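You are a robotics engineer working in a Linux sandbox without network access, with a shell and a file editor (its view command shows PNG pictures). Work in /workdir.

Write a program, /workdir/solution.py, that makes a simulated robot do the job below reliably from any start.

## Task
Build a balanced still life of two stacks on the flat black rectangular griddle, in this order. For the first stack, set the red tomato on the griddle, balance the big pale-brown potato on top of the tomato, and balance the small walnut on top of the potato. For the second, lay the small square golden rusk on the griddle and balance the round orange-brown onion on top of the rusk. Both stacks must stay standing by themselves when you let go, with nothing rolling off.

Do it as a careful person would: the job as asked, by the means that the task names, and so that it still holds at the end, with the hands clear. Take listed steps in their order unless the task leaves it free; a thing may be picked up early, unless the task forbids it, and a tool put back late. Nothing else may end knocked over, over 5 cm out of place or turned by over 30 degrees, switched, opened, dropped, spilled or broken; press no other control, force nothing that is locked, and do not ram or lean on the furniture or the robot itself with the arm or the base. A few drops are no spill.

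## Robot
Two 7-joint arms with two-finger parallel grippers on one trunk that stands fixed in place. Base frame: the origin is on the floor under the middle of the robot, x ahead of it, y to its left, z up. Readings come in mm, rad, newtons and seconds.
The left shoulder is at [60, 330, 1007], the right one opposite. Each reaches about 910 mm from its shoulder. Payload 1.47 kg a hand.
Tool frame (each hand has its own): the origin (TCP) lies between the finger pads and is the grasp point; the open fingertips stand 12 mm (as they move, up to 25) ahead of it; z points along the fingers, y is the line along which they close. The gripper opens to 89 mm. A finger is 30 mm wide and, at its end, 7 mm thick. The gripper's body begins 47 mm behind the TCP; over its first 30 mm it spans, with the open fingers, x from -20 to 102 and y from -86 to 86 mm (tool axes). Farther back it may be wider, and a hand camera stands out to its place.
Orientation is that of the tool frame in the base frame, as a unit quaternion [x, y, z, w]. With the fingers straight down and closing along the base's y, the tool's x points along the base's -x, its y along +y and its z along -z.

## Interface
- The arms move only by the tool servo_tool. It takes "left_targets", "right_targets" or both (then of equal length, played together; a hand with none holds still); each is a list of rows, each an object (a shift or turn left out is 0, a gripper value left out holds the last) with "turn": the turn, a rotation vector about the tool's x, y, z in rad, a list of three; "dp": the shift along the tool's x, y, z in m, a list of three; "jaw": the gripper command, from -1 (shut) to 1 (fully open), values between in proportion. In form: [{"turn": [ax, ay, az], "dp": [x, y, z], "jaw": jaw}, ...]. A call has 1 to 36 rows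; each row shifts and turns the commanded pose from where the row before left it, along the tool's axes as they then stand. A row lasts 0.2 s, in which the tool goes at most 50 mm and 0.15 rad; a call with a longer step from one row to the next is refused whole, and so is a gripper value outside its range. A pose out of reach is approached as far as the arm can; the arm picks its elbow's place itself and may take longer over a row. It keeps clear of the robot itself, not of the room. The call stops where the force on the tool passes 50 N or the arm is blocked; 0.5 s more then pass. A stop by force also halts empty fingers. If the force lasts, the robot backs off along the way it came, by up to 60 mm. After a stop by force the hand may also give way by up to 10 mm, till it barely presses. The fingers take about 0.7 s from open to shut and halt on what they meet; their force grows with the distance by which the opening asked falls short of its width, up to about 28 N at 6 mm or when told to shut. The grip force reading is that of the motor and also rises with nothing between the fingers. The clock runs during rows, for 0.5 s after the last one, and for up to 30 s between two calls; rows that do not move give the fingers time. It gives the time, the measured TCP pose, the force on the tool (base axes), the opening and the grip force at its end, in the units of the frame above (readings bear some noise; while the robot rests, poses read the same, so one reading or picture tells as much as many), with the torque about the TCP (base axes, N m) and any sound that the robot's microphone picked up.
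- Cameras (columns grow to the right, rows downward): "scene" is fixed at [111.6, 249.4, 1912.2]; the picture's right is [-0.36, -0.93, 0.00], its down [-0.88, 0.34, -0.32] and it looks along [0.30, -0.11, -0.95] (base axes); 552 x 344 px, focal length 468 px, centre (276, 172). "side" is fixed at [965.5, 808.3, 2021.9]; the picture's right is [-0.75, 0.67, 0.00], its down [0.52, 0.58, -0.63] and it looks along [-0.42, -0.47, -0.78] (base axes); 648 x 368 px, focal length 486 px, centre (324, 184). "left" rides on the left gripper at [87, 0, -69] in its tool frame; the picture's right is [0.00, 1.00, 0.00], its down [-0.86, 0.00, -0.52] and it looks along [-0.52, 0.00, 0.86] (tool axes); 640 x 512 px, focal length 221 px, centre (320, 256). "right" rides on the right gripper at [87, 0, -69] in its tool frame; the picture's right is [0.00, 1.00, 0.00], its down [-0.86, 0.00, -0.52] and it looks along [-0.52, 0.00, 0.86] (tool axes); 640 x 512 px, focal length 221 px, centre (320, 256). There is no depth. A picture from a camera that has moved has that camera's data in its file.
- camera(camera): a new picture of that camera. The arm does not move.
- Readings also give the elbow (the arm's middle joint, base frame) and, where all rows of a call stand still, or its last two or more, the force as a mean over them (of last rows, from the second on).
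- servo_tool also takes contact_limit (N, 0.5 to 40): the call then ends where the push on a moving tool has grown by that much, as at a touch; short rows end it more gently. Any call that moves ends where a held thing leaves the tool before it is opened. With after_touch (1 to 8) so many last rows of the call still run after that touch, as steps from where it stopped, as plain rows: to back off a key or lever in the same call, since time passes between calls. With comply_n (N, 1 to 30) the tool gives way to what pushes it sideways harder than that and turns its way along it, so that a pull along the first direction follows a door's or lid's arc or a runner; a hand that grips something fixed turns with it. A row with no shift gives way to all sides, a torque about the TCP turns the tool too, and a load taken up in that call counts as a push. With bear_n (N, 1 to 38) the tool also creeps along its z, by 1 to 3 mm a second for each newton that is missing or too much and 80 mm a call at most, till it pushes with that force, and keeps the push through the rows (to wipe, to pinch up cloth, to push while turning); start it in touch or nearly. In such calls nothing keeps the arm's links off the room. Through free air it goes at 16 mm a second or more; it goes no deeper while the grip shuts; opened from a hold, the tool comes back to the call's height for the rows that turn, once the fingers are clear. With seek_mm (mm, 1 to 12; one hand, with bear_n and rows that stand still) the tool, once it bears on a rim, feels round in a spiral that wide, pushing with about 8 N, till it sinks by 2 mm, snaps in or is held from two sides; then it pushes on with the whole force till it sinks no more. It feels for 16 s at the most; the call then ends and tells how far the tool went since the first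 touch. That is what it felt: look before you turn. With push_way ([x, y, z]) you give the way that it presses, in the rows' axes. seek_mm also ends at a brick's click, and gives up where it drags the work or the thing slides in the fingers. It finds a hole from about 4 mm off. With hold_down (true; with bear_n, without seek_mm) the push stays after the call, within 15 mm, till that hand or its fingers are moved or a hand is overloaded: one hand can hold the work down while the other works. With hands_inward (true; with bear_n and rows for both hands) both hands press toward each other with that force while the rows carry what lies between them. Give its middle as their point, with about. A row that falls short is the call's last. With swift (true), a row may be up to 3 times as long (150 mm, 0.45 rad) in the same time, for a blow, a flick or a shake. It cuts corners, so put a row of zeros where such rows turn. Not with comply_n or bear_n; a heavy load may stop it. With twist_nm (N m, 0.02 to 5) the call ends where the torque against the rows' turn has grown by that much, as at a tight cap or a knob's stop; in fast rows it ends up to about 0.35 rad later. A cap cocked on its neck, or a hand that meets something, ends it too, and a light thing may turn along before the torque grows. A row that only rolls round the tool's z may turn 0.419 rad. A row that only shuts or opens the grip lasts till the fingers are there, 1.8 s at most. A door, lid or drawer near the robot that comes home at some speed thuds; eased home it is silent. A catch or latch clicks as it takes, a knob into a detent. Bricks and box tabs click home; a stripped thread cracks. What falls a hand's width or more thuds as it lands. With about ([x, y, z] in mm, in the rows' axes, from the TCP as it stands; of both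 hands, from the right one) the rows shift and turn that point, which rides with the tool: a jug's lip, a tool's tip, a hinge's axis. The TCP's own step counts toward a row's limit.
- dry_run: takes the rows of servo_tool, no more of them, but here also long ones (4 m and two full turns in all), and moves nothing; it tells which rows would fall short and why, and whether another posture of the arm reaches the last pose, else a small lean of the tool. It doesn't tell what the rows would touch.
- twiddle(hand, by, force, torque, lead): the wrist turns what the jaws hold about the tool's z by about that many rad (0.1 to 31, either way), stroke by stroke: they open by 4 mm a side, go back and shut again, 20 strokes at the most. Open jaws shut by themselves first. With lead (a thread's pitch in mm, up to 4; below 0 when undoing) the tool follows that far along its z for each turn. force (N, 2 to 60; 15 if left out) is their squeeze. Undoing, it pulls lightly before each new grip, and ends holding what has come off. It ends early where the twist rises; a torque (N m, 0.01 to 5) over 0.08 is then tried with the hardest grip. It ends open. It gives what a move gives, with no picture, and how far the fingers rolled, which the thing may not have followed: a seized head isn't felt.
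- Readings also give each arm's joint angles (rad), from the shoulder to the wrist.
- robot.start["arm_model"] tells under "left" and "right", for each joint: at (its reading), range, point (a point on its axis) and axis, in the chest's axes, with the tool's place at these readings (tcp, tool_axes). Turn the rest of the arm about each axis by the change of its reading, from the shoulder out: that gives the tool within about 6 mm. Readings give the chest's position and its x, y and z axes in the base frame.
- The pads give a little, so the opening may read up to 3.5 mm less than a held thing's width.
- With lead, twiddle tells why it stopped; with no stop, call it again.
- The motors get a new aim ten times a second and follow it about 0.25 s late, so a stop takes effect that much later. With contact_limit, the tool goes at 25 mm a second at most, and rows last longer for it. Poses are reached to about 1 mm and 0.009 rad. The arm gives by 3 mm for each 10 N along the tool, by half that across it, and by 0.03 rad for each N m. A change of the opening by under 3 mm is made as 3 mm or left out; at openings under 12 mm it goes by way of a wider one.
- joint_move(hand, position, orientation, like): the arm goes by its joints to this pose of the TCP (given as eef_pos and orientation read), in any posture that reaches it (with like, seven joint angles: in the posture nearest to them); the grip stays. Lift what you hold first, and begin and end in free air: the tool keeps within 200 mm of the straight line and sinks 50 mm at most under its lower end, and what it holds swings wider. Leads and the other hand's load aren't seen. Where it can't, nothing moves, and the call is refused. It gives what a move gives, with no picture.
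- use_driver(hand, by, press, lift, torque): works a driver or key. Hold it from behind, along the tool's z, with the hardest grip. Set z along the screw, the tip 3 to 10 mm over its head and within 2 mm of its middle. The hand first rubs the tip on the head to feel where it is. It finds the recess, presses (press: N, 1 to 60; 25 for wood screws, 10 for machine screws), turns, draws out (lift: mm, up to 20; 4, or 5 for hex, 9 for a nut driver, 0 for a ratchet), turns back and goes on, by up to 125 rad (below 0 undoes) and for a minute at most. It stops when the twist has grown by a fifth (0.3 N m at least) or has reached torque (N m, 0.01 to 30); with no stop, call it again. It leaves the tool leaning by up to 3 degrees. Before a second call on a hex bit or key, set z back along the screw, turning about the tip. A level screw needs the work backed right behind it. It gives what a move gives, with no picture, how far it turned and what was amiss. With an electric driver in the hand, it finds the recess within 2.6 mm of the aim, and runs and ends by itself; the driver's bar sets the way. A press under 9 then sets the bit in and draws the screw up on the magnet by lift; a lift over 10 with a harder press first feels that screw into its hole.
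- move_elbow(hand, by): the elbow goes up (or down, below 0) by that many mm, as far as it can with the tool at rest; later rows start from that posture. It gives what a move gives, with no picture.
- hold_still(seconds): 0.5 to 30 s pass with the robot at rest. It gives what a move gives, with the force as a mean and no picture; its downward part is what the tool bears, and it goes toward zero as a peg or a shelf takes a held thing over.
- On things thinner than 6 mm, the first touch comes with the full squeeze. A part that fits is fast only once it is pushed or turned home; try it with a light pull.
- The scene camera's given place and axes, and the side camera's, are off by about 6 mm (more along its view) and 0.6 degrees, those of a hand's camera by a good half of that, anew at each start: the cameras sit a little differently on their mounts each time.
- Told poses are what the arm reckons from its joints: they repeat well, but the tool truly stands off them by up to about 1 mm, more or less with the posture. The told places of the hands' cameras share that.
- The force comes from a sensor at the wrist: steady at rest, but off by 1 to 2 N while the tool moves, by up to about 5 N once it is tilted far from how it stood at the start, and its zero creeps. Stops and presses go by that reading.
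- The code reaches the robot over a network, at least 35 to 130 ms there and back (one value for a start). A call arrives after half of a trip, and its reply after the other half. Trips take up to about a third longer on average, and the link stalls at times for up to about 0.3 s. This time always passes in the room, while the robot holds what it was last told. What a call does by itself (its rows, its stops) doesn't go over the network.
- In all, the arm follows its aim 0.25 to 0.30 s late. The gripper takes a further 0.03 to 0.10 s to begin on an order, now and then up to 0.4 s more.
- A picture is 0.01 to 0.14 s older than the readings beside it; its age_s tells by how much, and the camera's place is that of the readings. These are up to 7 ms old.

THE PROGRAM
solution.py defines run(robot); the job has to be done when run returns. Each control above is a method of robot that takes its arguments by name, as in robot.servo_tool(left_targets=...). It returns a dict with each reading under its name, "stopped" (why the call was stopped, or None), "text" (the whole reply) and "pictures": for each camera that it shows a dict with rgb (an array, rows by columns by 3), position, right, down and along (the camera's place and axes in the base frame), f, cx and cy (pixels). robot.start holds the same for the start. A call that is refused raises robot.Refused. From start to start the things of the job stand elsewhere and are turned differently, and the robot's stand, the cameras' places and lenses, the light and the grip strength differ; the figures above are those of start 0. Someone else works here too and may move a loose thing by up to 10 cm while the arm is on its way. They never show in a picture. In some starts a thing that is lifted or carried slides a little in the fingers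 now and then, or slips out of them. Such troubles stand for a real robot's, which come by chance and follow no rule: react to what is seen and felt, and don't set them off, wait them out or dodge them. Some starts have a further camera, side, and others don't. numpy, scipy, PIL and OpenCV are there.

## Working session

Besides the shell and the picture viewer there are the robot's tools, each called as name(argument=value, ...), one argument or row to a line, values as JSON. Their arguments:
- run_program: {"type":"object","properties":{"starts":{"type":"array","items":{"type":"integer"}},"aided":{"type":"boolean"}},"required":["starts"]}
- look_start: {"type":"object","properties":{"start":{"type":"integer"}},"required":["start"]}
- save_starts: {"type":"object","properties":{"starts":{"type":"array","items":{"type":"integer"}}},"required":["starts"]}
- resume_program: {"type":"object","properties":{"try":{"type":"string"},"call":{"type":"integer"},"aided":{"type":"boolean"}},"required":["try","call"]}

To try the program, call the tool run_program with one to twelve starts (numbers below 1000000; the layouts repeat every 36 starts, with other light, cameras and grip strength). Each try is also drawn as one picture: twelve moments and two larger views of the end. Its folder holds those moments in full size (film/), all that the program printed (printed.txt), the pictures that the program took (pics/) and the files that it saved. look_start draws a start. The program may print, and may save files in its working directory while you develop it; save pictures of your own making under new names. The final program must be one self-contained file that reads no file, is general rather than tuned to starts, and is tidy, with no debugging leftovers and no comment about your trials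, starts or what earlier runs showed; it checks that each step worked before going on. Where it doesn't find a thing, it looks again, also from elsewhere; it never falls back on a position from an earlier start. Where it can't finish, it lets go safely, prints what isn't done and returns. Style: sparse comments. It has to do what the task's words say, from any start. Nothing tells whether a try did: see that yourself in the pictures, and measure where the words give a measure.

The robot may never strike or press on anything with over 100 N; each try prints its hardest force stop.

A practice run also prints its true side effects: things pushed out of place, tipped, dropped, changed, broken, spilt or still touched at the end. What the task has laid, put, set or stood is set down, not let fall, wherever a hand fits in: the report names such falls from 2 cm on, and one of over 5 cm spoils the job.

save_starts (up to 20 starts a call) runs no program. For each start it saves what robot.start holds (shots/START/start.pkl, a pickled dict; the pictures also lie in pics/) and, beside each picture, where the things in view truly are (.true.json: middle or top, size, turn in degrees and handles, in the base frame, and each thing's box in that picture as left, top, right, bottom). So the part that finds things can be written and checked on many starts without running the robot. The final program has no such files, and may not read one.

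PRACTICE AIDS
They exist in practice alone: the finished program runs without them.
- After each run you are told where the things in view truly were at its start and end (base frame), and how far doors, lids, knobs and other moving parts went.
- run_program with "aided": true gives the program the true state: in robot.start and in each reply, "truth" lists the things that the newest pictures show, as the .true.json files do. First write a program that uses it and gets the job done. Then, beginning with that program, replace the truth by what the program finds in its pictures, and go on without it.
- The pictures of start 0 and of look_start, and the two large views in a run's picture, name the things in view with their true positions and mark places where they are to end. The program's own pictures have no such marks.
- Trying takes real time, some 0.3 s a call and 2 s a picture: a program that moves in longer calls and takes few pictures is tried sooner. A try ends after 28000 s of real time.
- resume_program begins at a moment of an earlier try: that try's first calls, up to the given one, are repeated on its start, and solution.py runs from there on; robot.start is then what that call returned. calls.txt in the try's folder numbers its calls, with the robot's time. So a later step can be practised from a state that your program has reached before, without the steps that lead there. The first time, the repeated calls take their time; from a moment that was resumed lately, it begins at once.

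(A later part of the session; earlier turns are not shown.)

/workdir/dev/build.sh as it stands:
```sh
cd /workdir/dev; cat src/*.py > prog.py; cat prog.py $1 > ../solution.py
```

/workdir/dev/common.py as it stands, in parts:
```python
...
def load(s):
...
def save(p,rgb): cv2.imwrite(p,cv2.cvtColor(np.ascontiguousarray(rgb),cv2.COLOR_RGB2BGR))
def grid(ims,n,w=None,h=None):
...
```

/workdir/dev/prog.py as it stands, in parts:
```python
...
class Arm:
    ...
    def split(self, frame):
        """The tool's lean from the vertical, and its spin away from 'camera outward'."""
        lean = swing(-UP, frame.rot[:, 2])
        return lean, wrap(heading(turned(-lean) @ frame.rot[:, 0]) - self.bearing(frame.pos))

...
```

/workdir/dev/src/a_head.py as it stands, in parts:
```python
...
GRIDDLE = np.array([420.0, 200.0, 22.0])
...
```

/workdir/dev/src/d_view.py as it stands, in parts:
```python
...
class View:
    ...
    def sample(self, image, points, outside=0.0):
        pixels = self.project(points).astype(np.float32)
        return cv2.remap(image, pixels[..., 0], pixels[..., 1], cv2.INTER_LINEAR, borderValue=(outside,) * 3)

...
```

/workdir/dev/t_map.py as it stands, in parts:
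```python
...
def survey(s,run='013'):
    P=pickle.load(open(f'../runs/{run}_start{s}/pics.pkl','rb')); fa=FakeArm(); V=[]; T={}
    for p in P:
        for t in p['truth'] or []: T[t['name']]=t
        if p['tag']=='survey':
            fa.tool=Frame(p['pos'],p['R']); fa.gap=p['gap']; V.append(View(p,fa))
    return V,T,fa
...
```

```bash
cd /workdir/dev; ls; cat common.py x_lib.py x2.py t_map.py t_room.py; ls ../runs | tail -30
```

```text
build.sh
colours.py
common.py
drv.py
fit1.py
fit2.py
fit3.py
left0.png
left1.png
left2.png
lib0.py
mkthings.py
model.py
model2.py
onion.npy
onion_dbg.png
onion_m.npy
onion_nh.pkl
onion_tracks.pkl
onion_tracks2.pkl
potato.npy
potato_dbg.png
potato_m.npy
potato_tracks.pkl
potato_tracks2.pkl
probe1.py
prog.py
rusk.npy
rusk_dbg.png
rusk_m.npy
rusk_nh.pkl
rusk_tracks.pkl
rusk_tracks2.pkl
scene0.png
scene1.png
scene2.png
sil.py
src
t_blob.py
t_find.py
t_grid.py
t_map.py
t_room.py
t_sweep.py
tom0.pkl
tomato.npy
tomato_dbg.png
tomato_m.npy
tomato_tracks.pkl
tomato_tracks2.pkl
v.png
walnut.npy
walnut_dbg.png
walnut_m.npy
walnut_nh.pkl
walnut_tracks.pkl
walnut_tracks2.pkl
x1.py
x2.py
x_lib.py
import pickle, json, glob, numpy as np, cv2
def load(s):
    d=pickle.load(open(f'/workdir/shots/{s}/start.pkl','rb'))
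    tr={}; boxes={}
    for f in glob.glob(f'/workdir/shots/{s}/pics/*.true.json'):
        cam=f.split('_')[-1].split('.')[0]
        boxes[cam]={}
        for t in json.load(open(f))['things']:
            tr[t['name']]=t; boxes[cam][t['name']]=t.get('box')
    return d,tr,boxes
def save(p,rgb): cv2.imwrite(p,cv2.cvtColor(np.ascontiguousarray(rgb),cv2.COLOR_RGB2BGR))
def grid(ims,n,w=None,h=None):
    w=w or max(i.shape[1] for i in ims); h=h or max(i.shape[0] for i in ims)
    R=(len(ims)+n-1)//n
    o=np.zeros((R*h,n*w,3),np.uint8)
    for k,i in enumerate(ims):
        if i.shape[0]>h or i.shape[1]>w:
            s=min(h/i.shape[0],w/i.shape[1]); i=cv2.resize(i,(int(i.shape[1]*s),int(i.shape[0]*s)),interpolation=cv2.INTER_AREA)
        o[k//n*h:k//n*h+i.shape[0],k%n*w:k%n*w+i.shape[1]]=i
    return o
def proj(p,X):
    d=np.asarray(X,float)-p['position']; z=d@p['along']
    return np.stack([p['cx']+p['f']*(d@p['right'])/z,p['cy']+p['f']*(d@p['down'])/z],-1)
def lookat(p,X,n=300,half=40.,up=(0,0,1)):
    "virtual camera aimed at X, upright"
    a=np.asarray(X,float)-p['position']; D=np.linalg.norm(a); a/=D
    r=np.cross(a,up); 
    if np.linalg.norm(r)<1e-3: r=p['right']
    r=r/np.linalg.norm(r); d=np.cross(a,r)
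    g=np.linspace(-half,half,n); U,V=np.meshgrid(g,g)
    uv=proj(p,X+U[...,None]*r+V[...,None]*d).astype(np.float32)-0.5
    return cv2.remap(p['rgb'],uv[...,0],uv[...,1],cv2.INTER_CUBIC)

# ======== aided experiment helpers
import pickle, os
np.set_printoptions(precision=2, suppress=True, linewidth=200)
PICS=[]
D2R=np.pi/180
def pic(a,tag,**kw):
    r=a.robot.camera(camera=a.side); p=dict(r['pictures'][a.side]); p.update(tag=tag,pos=a.tool.pos,R=a.tool.rot,gap=a.gap,truth=r.get('truth'),side=a.side,**kw)
    PICS.append(p); return r
def dump(): pickle.dump(PICS,open('pics.pkl','wb'))
TR={}
def truth(robot,cam='left',names=()):
    for t in robot.camera(camera=cam)['truth']: TR[t['name']]=t
    for n in names: print('   T',n,ints(TR[n]))
    return TR
def ints(t): return [int(v) for v in t['centre']],int(t['yaw']),t['tilt']
def C(n): return np.array(TR[n]['centre'])
def mv(a,p,R=None,**kw):
    g=Frame(np.array(p,float),a.aim.rot if R is None else R)
    if not a.move(g,**kw): print('move miss',g.pos,a.tool.pos-g.pos,g.apart(a.tool)[1],a.reply['stopped'])
def force(a): return np.array(a.reply.get(a.side+'_mean force', a.reply[a.side+'_contact_force']))
def shift(a,d):
    a.aim=a.aim.shifted(np.array(d,float)); a.play([dict(dp=(a.aim.rot.T@np.array(d,float)/1000).tolist())]+[{}]*4)
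def touch(a,thr=1.0,n=12):
    shift(a,[0,0,0]); f0=force(a)
    for i in range(n):
        shift(a,[0,0,-1]); f=force(a)-f0
        if abs(f[2])>thr: print('  touch',i,a.tool.pos,f); return True
    print('no touch')
def spun(a,p,spin,tilt=0):
    b=a.bearing(np.array(p,float)); return yawed(b)@turned([0,-tilt,0])@tool_axes(spin)
def ax(a,p,yaw):
    "camera side toward yaw or yaw+180, whichever has less spin"
    b=a.bearing(np.array(p,float)); s=wrap(yaw-b)
    return tool_axes(yaw if abs(s)<np.pi/2 else yaw+np.pi)
def pick(a,name,R,dz,w,op=None,z=1040):
    c=C(name); mv(a,[*c[:2],max(z,a.aim.pos[2])],R,gap=op or min(w+25,88)); mv(a,[*c[:2],990])
    mv(a,c+[0,0,dz]); a.set_gap(w-5); print('grip',name,a.gap,a.reading('gripper_force'))
    mv(a,[*c[:2],z]); truth(a.robot,a.side)
    F=a.tool.inverse()@Frame(C(name),yawed(TR[name]['yaw']*D2R)); print('held',name,ints(TR[name]),C(name)-a.tool.pos); return F
def let_go(a,by=10):
    g=a.gap; a.play([dict(jaw=a.jaw(g+2*j)) for j in range(1,int(by/2)+1)]+[{}]*10)
def put(a,F,goal,z=1040):
    T=goal@F.inverse(); mv(a,[*T.pos[:2],z],T.rot); mv(a,T.pos+[0,0,3]); touch(a); let_go(a)
def away(a,z=1040):
    a.set_gap(min(88,a.gap+12)); mv(a,[*a.aim.pos[:2],z],step=25)
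def setup(robot):
    a,b=Arm(robot,'left'),Arm(robot,'right')
    for t in robot.start['truth']: TR[t['name']]=t
    for arm,p in ((b,[300,-430,1250.]),(a,[400,300,1220.])):
        p=np.array(p); print(arm.side,arm.reading('joint angles'),arm.move_by_joints(Frame(p,spun(arm,p,0))),arm.reading('joint angles'),arm.reply['clock'])
    return a,b
CAM=CAMERA_IN_TOOL
def table(a,b,tag,dist=165):
    Cc=np.array([470,130,1130.])
    mv(a,[*a.aim.pos[:2],1130]); mv(a,Cc,spun(a,Cc,0))
    Rb=yawed(np.pi/2)@turned([0,-np.pi/2,0])@tool_axes(np.pi)
    if b.tool.rot[2,2]<-.5:
        print(b.move_by_joints(Frame(np.array([470,-300,1100.]),Rb)),b.reading('joint angles'))
    def bm(p):
        d=np.array(p)-b.aim.pos; n=int(np.linalg.norm(d)/40)+1; b.aim=b.aim.shifted(d)
        b.play([dict(dp=(b.aim.rot.T@d/n/1000).tolist())]*n+[{}]*2)
    sp=list(range(-130,131,26))
    for h in (24,0,-24):
        bm(Cc+[0,-dist,-10+h]-Rb@CAM)
        for s in sp:
            mv(a,Cc,spun(a,Cc,s*D2R)); pic(b,tag,hpos=a.tool.pos,hR=a.tool.rot,hgap=a.gap)
            if s in (-130,0): pic(a,tag+' own')
        sp=sp[::-1]
    bm([470,-300,1100])
def orbit(a,c,tag,lo=50):
    mv(a,[c[0],c[1],c[2]+90])
    for k,s in enumerate(range(-135,136,27)):
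        R=spun(a,c,s*D2R); d=R[:,0]
        mv(a,c+[0,0,lo]+(0,70,-50)[k%3]*d+[0,0,(0,10,70)[k%3]],R); pic(a,tag)
    mv(a,[c[0],c[1],1040])
def viewpoint(arm,target,height):
    for tilt in np.arange(0,0.95,0.05):
        rot=tool_axes(arm.bearing(target),tilt); sight=rot@unit(np.array([-0.1,0,1]))
        frame=Frame(target+sight*height/sight[2]-rot@CAMERA_IN_TOOL,rot)
        if arm.reaches(frame): break
    return frame
def run(robot):
    arms={k:Arm(robot,k) for k in ('left','right')}
    T=make_things(); V=[View(robot.start['pictures'][c],arms.get(c)) for c in ('scene','left','right')]
    B=gather_blobs(T,V); z=counter_height(B)
    P=np.array([p for p in (likeliest_place(t,B[t],z) for t in T) if p is not None]); P[:,2]=z
    a,b=sorted(arms.values(),key=lambda a:np.linalg.norm(P-a.shoulder,axis=1).max())
    p=b.shoulder+[190,np.sign(b.shoulder[1])*130,240]
    b.move_by_joints(Frame(p,tool_axes(b.bearing(p))))
    far=np.linalg.norm(P-a.shoulder,axis=1); mid=(far.min()+far.max())/2
    n,f=P[far<mid].mean(0),P[far>mid].mean(0); way=unit(f-n); side=np.cross(UP,way)
    for k,s in enumerate(np.linspace(-.05,1.05,12)):
        F=viewpoint(a,n+s*(f-n)+side*45*(-1)**k,390)
        ok=a.move(F) if k else a.move_by_joints(F)
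        if not ok: print(k,'miss',F.pos,a.tool.pos-F.pos,a.reply['text'][-300:])
        pic(a,'survey'); 
    print(a.side,a.reply['clock'],a.reading('joint angles'),a.tool.pos,a.split(a.tool))
    pic(b,'other')
    r=robot.camera(camera='scene'); PICS.append(dict(r['pictures']['scene'],tag='scene',truth=r['truth']))
    pickle.dump(robot.start,open('start.pkl','wb'))
    dump()
    F=a.aim; a.move(F.shifted(level(a.bearing(F.pos))*90+UP*60)); print(a.reply['text'][:300],'...',a.reply['text'][-500:])
from common import *
from prog import *
import time,sys
np.set_printoptions(precision=2,suppress=True,linewidth=200)
class R: pass
class FakeArm:
    def __init__(s): s.lens_error=np.zeros(7)
def survey(s,run='013'):
    P=pickle.load(open(f'../runs/{run}_start{s}/pics.pkl','rb')); fa=FakeArm(); V=[]; T={}
    for p in P:
        for t in p['truth'] or []: T[t['name']]=t
        if p['tag']=='survey':
            fa.tool=Frame(p['pos'],p['R']); fa.gap=p['gap']; V.append(View(p,fa))
    return V,T,fa
if __name__=='__main__':
    ims=[]
    for s in (1,25,15):
        V,T,_=survey(s)
        for v in V[1::3]:
            im=np.clip(v.rgb,0,255).astype(np.uint8); c,_=cv2.findContours(v.unhidden,cv2.RETR_LIST,cv2.CHAIN_APPROX_NONE); cv2.drawContours(im,c,-1,(0,255,0),1); ims.append(im)
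    save('v.png',grid(ims,4,480,384))
from t_map import *
from model import NAMES
for s in (1,2,15,21,25,29):
    V,T,fa=survey(s); t0=time.time(); th=make_things(); B=gather_blobs(th,V); z=counter_height(B); tr={}
    P={t:likeliest_place(t,B[t],z) for t in th}
    for t in th:
        O=[trace(t,v,Frame(P[t]),[P[o]+o.shape*1.1 for o in th if o is not t],20) for v in V]; O=[o for o in O if o and o.share>.4]
        tr[t]=best_pose(t,P[t],O,False)
    calibrate(fa,list(tr.values())); fl=np.median([k.body[:,2].min() for k in tr.values()])
    t1=time.time(); g=find_griddle(V,fl,np.mean(list(P.values()),0)); G=T['iron griddle']
    print(s,'z %.1f floor %.1f'%(z,fl),fa.lens_error*[1,1,1,100,100,100,1],'griddle',g and (g.pos-G['centre'])[:2],g and round(np.degrees(g.yaw)-G['yaw'],1),'t %.1f %.1f'%(t1-t0,time.time()-t1))
    print('    ',' | '.join('%d %s %d %.1f'%(len(k.outlines),(k.frame.pos-T[NAMES[t.name]]['centre']).round(1),np.degrees(wrap(k.frame.yaw-np.radians(T[NAMES[t.name]]['yaw']))),k.fit((0,)).error) for t,k in tr.items()))
004_start0
005_start0
006_start0
007_start0
008_start0
009_start0
010_start108
010_start144
010_start36
010_start72
012_start25
013_start1
013_start15
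013_start2
013_start21
013_start25
013_start29
013_start8
013_start9
```

View /workdir/start0/pics/000_scene.png

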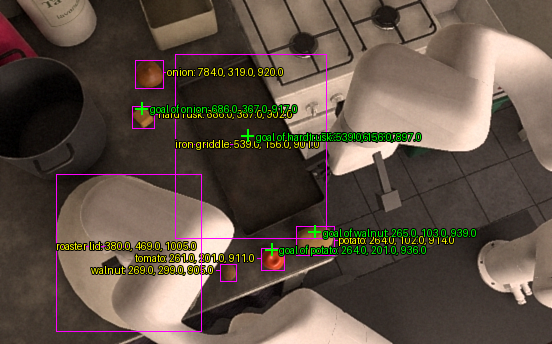

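View /workdir/start0/pics/000_side.png

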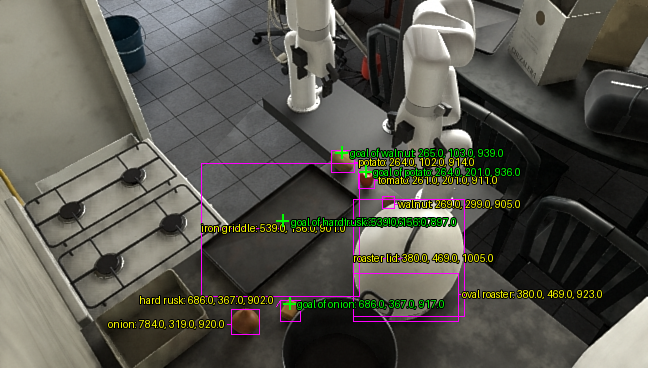

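```bash
cd /workdir/dev; cat t_find.py t_grid.py; cat model.py | head -60; cat mkthings.py | tail -70 | head -30; sed -n 1,40p x1.py
```

```text
from common import *
from prog import *
import os,time
S=sorted(int(s) for s in os.listdir('../shots') if os.path.exists(f'../shots/{s}/start.pkl'))
class R: pass
for cams in (('scene','left','right'),('scene','left','right','side')):
  miss=0;E=[];Z=[]
  for s in S:
    d,tr,b=load(s); tr['rusk']=tr['hard rusk']; r=R(); r.start=d; arms={k:Arm(r,k) for k in ('left','right')}
    T=make_things(); V=[View(d['pictures'][c],arms.get(c)) for c in cams]
    B=gather_blobs(T,V); z=counter_height(B)
    if z is None: print(s,'no z'); continue
    Z.append(z)
    for t in T:
        p=likeliest_place(t,B[t],z)
        if p is None: print(s,t.name,'missing'); continue
        e=np.linalg.norm((p-tr[t.name]['centre'])[:2]); E.append(e)
        if e>25: print(s,t.name,'wrong',p.round(),backing(t,B[t],p))
  print(np.percentile(Z,[0,10,50,90,100]),np.percentile(E,[50,90,100]))
from t_map import *
def ortho(V,z,lo,hi,cell=2.):
    x,y=np.meshgrid(np.arange(lo[0],hi[0],cell),np.arange(lo[1],hi[1],cell),indexing='ij'); pts=np.dstack([x,y,np.full_like(x,z)])
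    out=[]
    for v in V:
        g,m=cv2.split(v.sample(np.dstack([np.log(v.rgb.mean(2)+8),v.unhidden]).astype(np.float32),pts)); out.append(np.where(m>.999,g,np.nan))
    return np.array(out)
if __name__=='__main__':
  ims=[]
  for s in (1,25,15,21):
    V,T,_=survey(s); c=np.array(T['iron griddle']['centre']); O=ortho(V,912,c-260,c+260,1.4)
    for im in (np.nanmedian(O,0),O[5],O[9]):
        im=np.dstack([np.clip((np.nan_to_num(im)-3)/1.7*255,0,255).astype(np.uint8)]*3)
        for sx in (-1,1):
          for sy in (-1,1):
            p=(yawed(np.radians(T['iron griddle']['yaw']))@[210*sx,100*sy,0]+260)/1.4; cv2.circle(im,(int(round(p[1])),int(round(p[0]))),1,(255,0,0),-1)
        ims.append(im[::-1,::-1])
  save('v.png',grid([ims[i*3+j] for j in range(3) for i in range(4)],4))
from t_map import *
from sil import sphere
import prog
NAMES=dict(tomato='tomato',potato='potato',walnut='walnut',rusk='hard rusk',onion='onion')
def tr(p,n):
    t=[t for t in p['truth'] or [] if t['name']==n]; return t[0] if t else None
def mkview(p,arms,holder=None,gap=None):
    fa=arms[p.get('side') or ('right' if 'hpos' in p else 'left')]
    fa.tool=Frame(p['pos'],p['R']); fa.gap=p['gap']; v=View(p,fa)
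    if holder is not None:
        v.told=holder.inverse()@v.told; v.tool=Frame(); v.gap=gap
    return v
def groups(name,thing):
    n=NAMES[name]; run='009_start0' if name in('tomato','potato') else '012_start25'
    P=[p for p in pickle.load(open(f'../runs/{run}/pics.pkl','rb')) if p['tag'].startswith(n)]
    arms=dict(left=FakeArm(),right=FakeArm()); G=[]
    Q=[p for p in P if p['tag']==n]; t=tr(Q[0],n)
    G.append((Frame(np.array(t['centre']),yawed(np.radians(t['yaw']))),[mkview(p,arms) for p in Q],[[np.array(o['centre'])+sphere(30)*o['size'][0]*.6 for o in p['truth'] if o['name'] in NAMES.values() and o['name']!=n] for p in Q]))
    for tag in (n+' held',n+' held2'):
        if tag=='hard rusk held': continue
        rows=[[],[],[]]; k=0
        for p in P:
            if p['tag']==tag: k+=1
            if p['tag'] in (tag,tag+' own'): rows[(k-1)//11].append(p)
        if run[:3]=='009': rows=[sum(rows,[])]
        for row in rows:
            H=lambda p:Frame(p['hpos'],p['hR']) if 'hpos' in p else Frame(p['pos'],p['R'])
            good=[p for p in row if tr(p,n) and np.linalg.norm(H(p).pos-[470,130,1130])<3.5 and np.linalg.norm(H(p).pos-tr(p,n)['centre'])<30]
            if len(good)<4: continue
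            c=np.median([H(p).to_inner(np.array(tr(p,n)['centre'])) for p in good],0)
            Rm=Rotation.from_matrix([H(p).rot.T@yawed(np.radians(tr(p,n)['yaw'])) for p in good]).mean().as_matrix()
            gap={'tomato':43,'potato':58.4}.get(name) or good[0].get('hgap',good[0]['gap'])
            G.append((Frame(c,Rm),[mkview(p,arms,H(p),gap) for p in good],[[]]*len(good)))
    return G,arms
def overlay(o,track,n=200):
    v=o.view; c=v.project(track.frame.pos); r=np.abs(v.project(track.body)-c).max()*1.25; k=n/2/r
    M=np.array([[k,0,n/2-k*c[0]],[0,k,n/2-k*c[1]]]); im=cv2.warpAffine(np.clip(v.rgb*1.3,0,255).astype(np.uint8),M,(n,n),flags=cv2.INTER_CUBIC)
    cv2.polylines(im,[cv2.convexHull((((v.project(track.body)-c)*k+n/2)*16).astype(np.int32))],True,(0,128,255),1,cv2.LINE_AA,4)
    for q in (v.centre+v.f*o.rays[:,:2]/o.rays[:,2:]-c)*k+n/2: cv2.circle(im,(int(round(q[0])),int(round(q[1]))),0,(0,255,0),-1)
    return im
if __name__=='__main__':
    ims=[]
    for thing in make_things():
        thing.shape=np.load(thing.name+'.npy')
        if thing.name=='onion': thing.shape=np.r_[thing.shape,[[-8,-2,29]]]
        G,arms=groups(thing.name,thing); Ts=[]
        for F,V,O in G:
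            os_=[trace(thing,v,F,o,9) for v,o in zip(V,O)]; Ts.append(Track(thing,F,[3,3,3,.1,.1,.1],[o for o in os_ if o]).fit())
        print(thing.name,[(len(t.outlines),round(t.error,2)) for t in Ts])
        ims+=[overlay(o,Ts[0]) for o in Ts[0].outlines[:4]]+[overlay(o,Ts[-1]) for o in Ts[-1].outlines[:4]]
        while len(ims)%8: ims.append(ims[-1])
        for t in Ts:
            for o in t.outlines: o.view.rgb=None; o.view.__dict__.pop('colours',0); o.view.__dict__.pop('unhidden',0)
        pickle.dump((Ts,arms),open(thing.name+'_tracks.pkl','wb'))
    save('v.png',grid(ims,8))
import numpy as np, textwrap
def block(n):
    V=np.load(n+'_m.npy')
    if n=='rusk': V=V[-6:]
    V=V[np.argsort(V[:,2])]
    t=' '.join(','.join('%d'%round(x*10) for x in v) for v in V)
    return '    "%s": """\n'%n+textwrap.indent(textwrap.fill(t,108,break_on_hyphens=False),' '*8)+'""",\n'
src='''# ---------------------------------------------------------------- the things

# Corners of each convex shape in 0.1 mm, as the thing rests on a level top; of the rusk, one eighth.
SHAPES = {
'''+''.join(block(n) for n in ('tomato','potato','walnut','rusk','onion'))+'''}


@dataclass(eq=False)
class Thing:
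    name: str
    hue: float
    hues: tuple
    saturation: float
    wobble: float          # how much its resting tilt varies
    free_tilt: float       # up to this tilt it is set down just as it lay
    seat: tuple = None     # x and y of the flat on its top, and that flat's normal
    base: "Thing" = None

    def __post_init__(self):
        self.shape = np.array(SHAPES[self.name].replace(",", " ").split(), float).reshape(-1, 3) / 10
        if self.name == "rusk":
            self.shape = np.vstack([self.shape * signs for signs in 2 * CORNERS - 1])
        hull = ConvexHull(self.shape)
def run(robot):
    a,b=setup(robot)
    G=np.array([470,180.])
    try:
      for name,w,dz,h,yaw,G in (('walnut',31,14,15,0,[450,180]),('hard rusk',36,15,12,0,[520,180]),('onion',66,8,30,0,[610,180])):
        c=C(name); mv(a,[c[0],c[1]-60,1100])
        F=pick(a,name,tool_axes(-np.pi/2) if name=='walnut' else tool_axes(0),dz,37 if name=='walnut' else w,z=1060 if name!='onion' else 1000)
        y0=TR[name]['yaw']
        if name=='onion': mv(a,[640,180,1040])
        table(a,b,name+' held')
        put(a,F,Frame(np.array([*G,894.+h]),yawed(y0*D2R))); away(a); truth(robot,'left',[name])
        orbit(a,C(name),name,lo=55 if name=='onion' else 45)
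        R=tool_axes(0) if name=='walnut' else tool_axes(-np.pi/2)
        F=pick(a,name,R,dz,{'walnut':31,'hard rusk':45}.get(name,w))
        table(a,b,name+' held2')
        put(a,F,Frame(np.array([G[0]-(name=='walnut')*70,G[1]+(name=='hard rusk')*65-(name=='walnut')*60,894.+h]),yawed(y0*D2R))); away(a,1100); truth(robot,'left',[name])
    finally: dump()
```

```bash
cd /workdir/dev; sh build.sh; python t_map.py; python - <<'E'
import pickle
d=pickle.load(open('/workdir/runs/013_start1/start.pkl','rb'))
print(d.keys()); print(d['text'][:1500]); print(d['truth'][:3])
print(d['pictures']['left'].keys())
E
```

```text
dict_keys(['stopped', 'text', 'clock', 'left_eef_pos', 'left_orientation', 'left_contact_force', 'left_ft_torque', 'left_finger_gap', 'left_gripper_force', 'left_joint angles', 'left_elbow', 'right_eef_pos', 'right_orientation', 'right_contact_force', 'right_ft_torque', 'right_finger_gap', 'right_gripper_force', 'right_joint angles', 'right_elbow', 'chest position', 'chest axes', 'truth', 'pictures', 'arm_model'])
clock: 0.0
left_eef_pos: [392.3, 491.1, 1137.2]
left_orientation: [0.001, 1.0, -0.001, 0.0]
left_contact_force: [0.0, 0.0, 0.0]
left_ft_torque: [0.0, 0.0, 0.0]
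left_finger_gap: 88.8
left_gripper_force: 0.2
left_joint angles: [-0.997, -0.379, 0.415, 1.888, 0.152, 1.602, 2.538]
left_elbow: [43.0, 264.8, 1297.0]
right_eef_pos: [390.8, 21.4, 1145.7]
right_orientation: [-0.001, 1.0, -0.001, 0.0]
right_contact_force: [0.0, 0.0, 0.0]
right_ft_torque: [0.0, 0.0, 0.0]
right_finger_gap: 88.8
right_gripper_force: 0.1
right_joint angles: [0.749, 0.058, 0.07, 1.457, -0.005, 1.627, -2.325]
right_elbow: [108.0, -279.9, 1296.1]
chest position: [0.0, -0.1, 1007.0]
chest axes: [[1.0, 0.0, 0.0], [0.0, 1.0, 0.0], [0.0, 0.0, 1.0]]
[{'name': 'tomato', 'centre': [302.0, 215.0, 911.0], 'size': [46.0, 50.0, 44.0], 'yaw': -11.0, 'tilt': 7, 'foot_top_z': [885.0, 937.0]}, {'name': 'iron griddle', 'centre': [600.0, 196.0, 901.0], 'size': [420.0, 200.0, 22.0], 'yaw': 0.0, 'tilt': 0, 'foot_top_z': [890.0, 912.0]}, {'name': 'potato', 'centre': [309.0, 104.0, 914.0], 'size': [85.0, 59.0, 49.0], 'yaw': -94.0, 'tilt': 0, 'foot_top_z': [890.0, 939.0]}]
dict_keys(['position', 'right', 'down', 'along', 'f', 'cx', 'cy', 'age_s', 'rgb'])
```

View /workdir/dev/v.png

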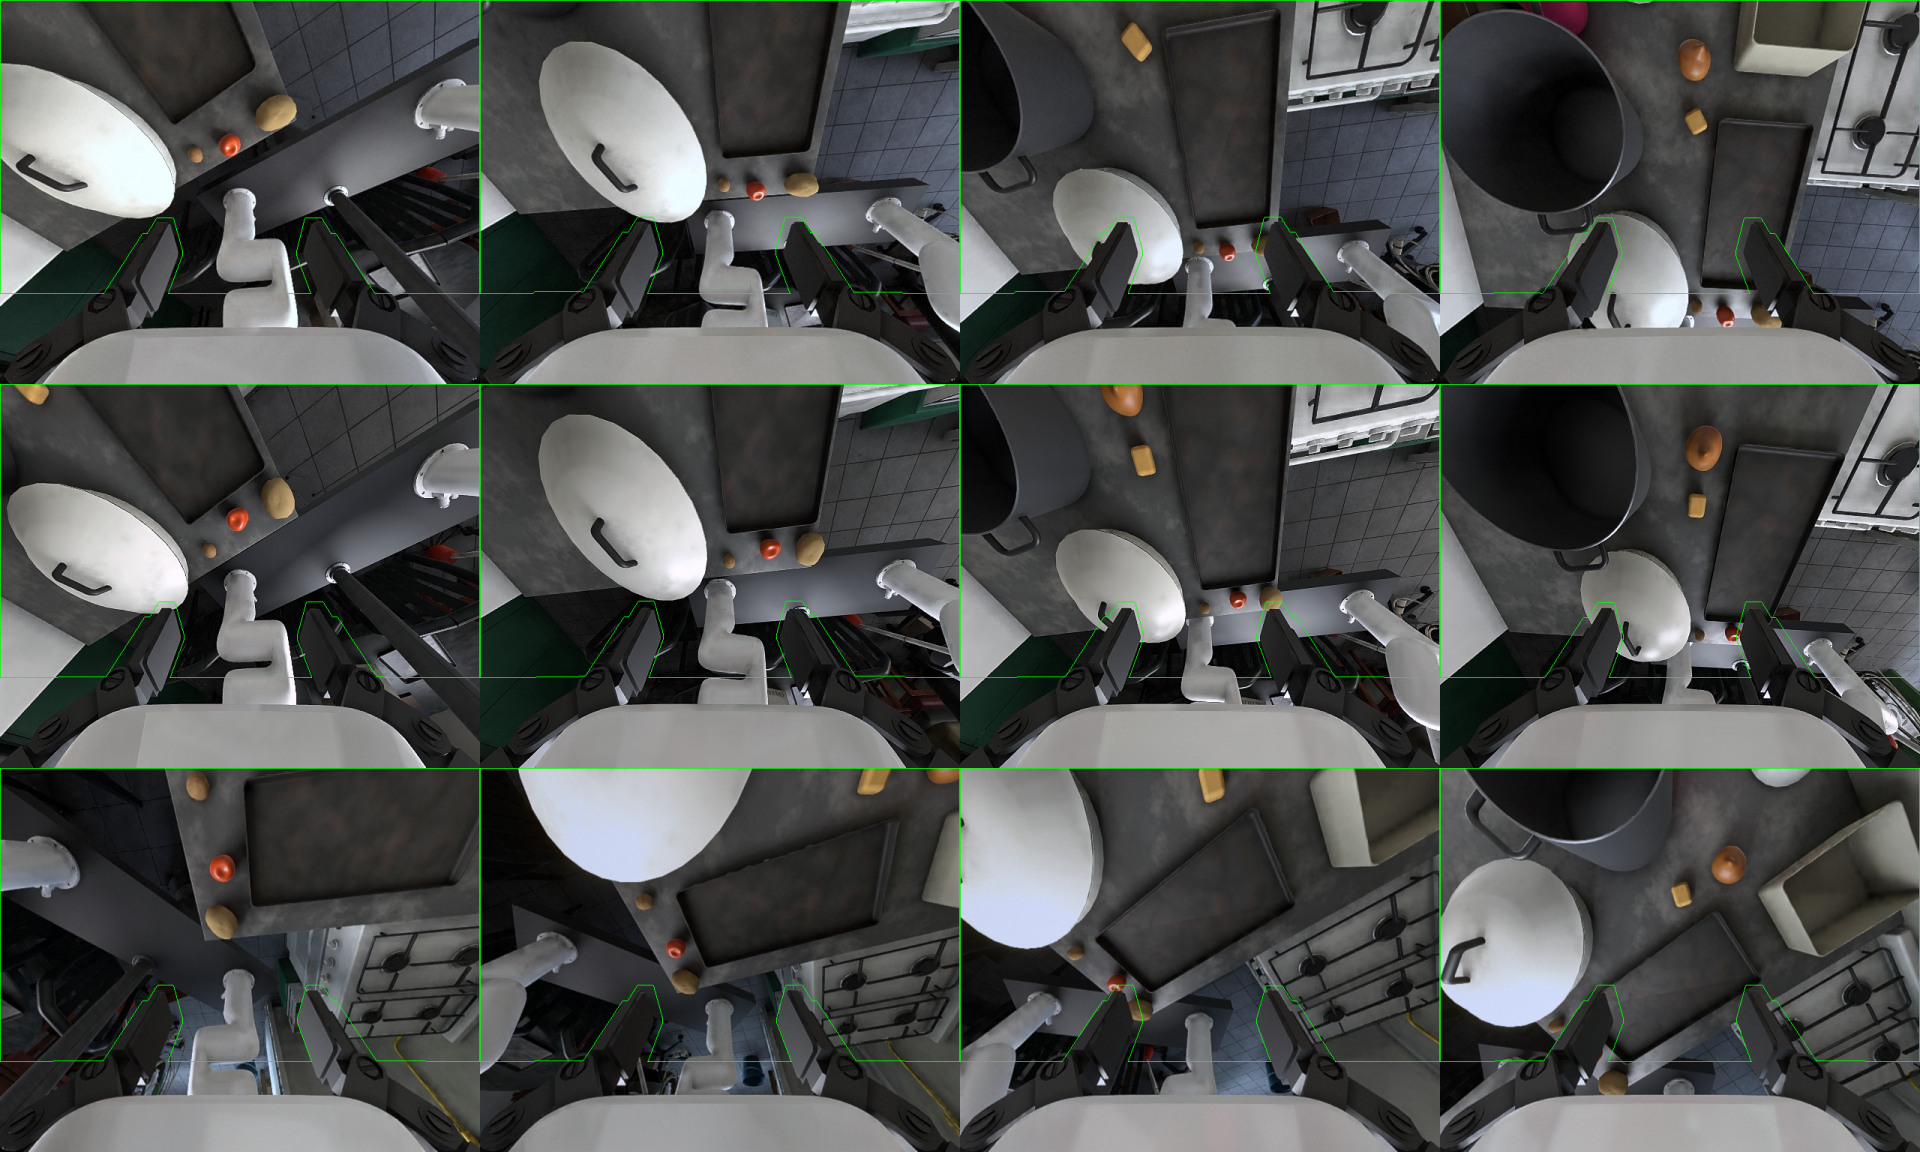

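```bash
cd /workdir/dev; cat > t_grid2.py <<'E'
from t_map import *
import warnings; warnings.simplefilter('ignore')
def ortho(views,floor,middle,cell=2.,span=500):
    steps = (np.arange(span) - span / 2) * cell
    x, y = np.meshgrid(middle[0] + steps, middle[1] + steps)
    plane = np.dstack([x, y, np.full_like(x, floor + GRIDDLE[2])])
    S=[]
    for view in views:
        shade, shown = cv2.split(view.sample(view.shades, plane))
        S.append(np.where(shown>.999,shade,np.nan))
    return np.array(S)
if __name__=='__main__':
  ims=[]
  for s in (1,2,15,21,25,29):
    V,T,_=survey(s); c=np.array(T['iron griddle']['centre']); O=ortho(V,890,c,1.6,320)
    im=np.nanmedian(O,0)
    im=np.dstack([np.clip((np.nan_to_num(im)-3)/1.7*255,0,255).astype(np.uint8)]*3)
    ims.append(im)
    # ridge
    R=[]
    for o in O:
        g=cv2.GaussianBlur(o,(0,0),0.8); R.append(-cv2.Laplacian(g,cv2.CV_32F,ksize=3))
    r=np.nanmean(np.array(R)/(abs(np.array(R))+.1),0)
    ims.append(np.dstack([np.clip(np.nan_to_num(r)*200+100,0,255).astype(np.uint8)]*3))
  save('v.png',cv2.resize(grid(ims,4),None,fx=1.4,fy=1.4))
E
python t_grid2.py
```

```text
(no output)
```

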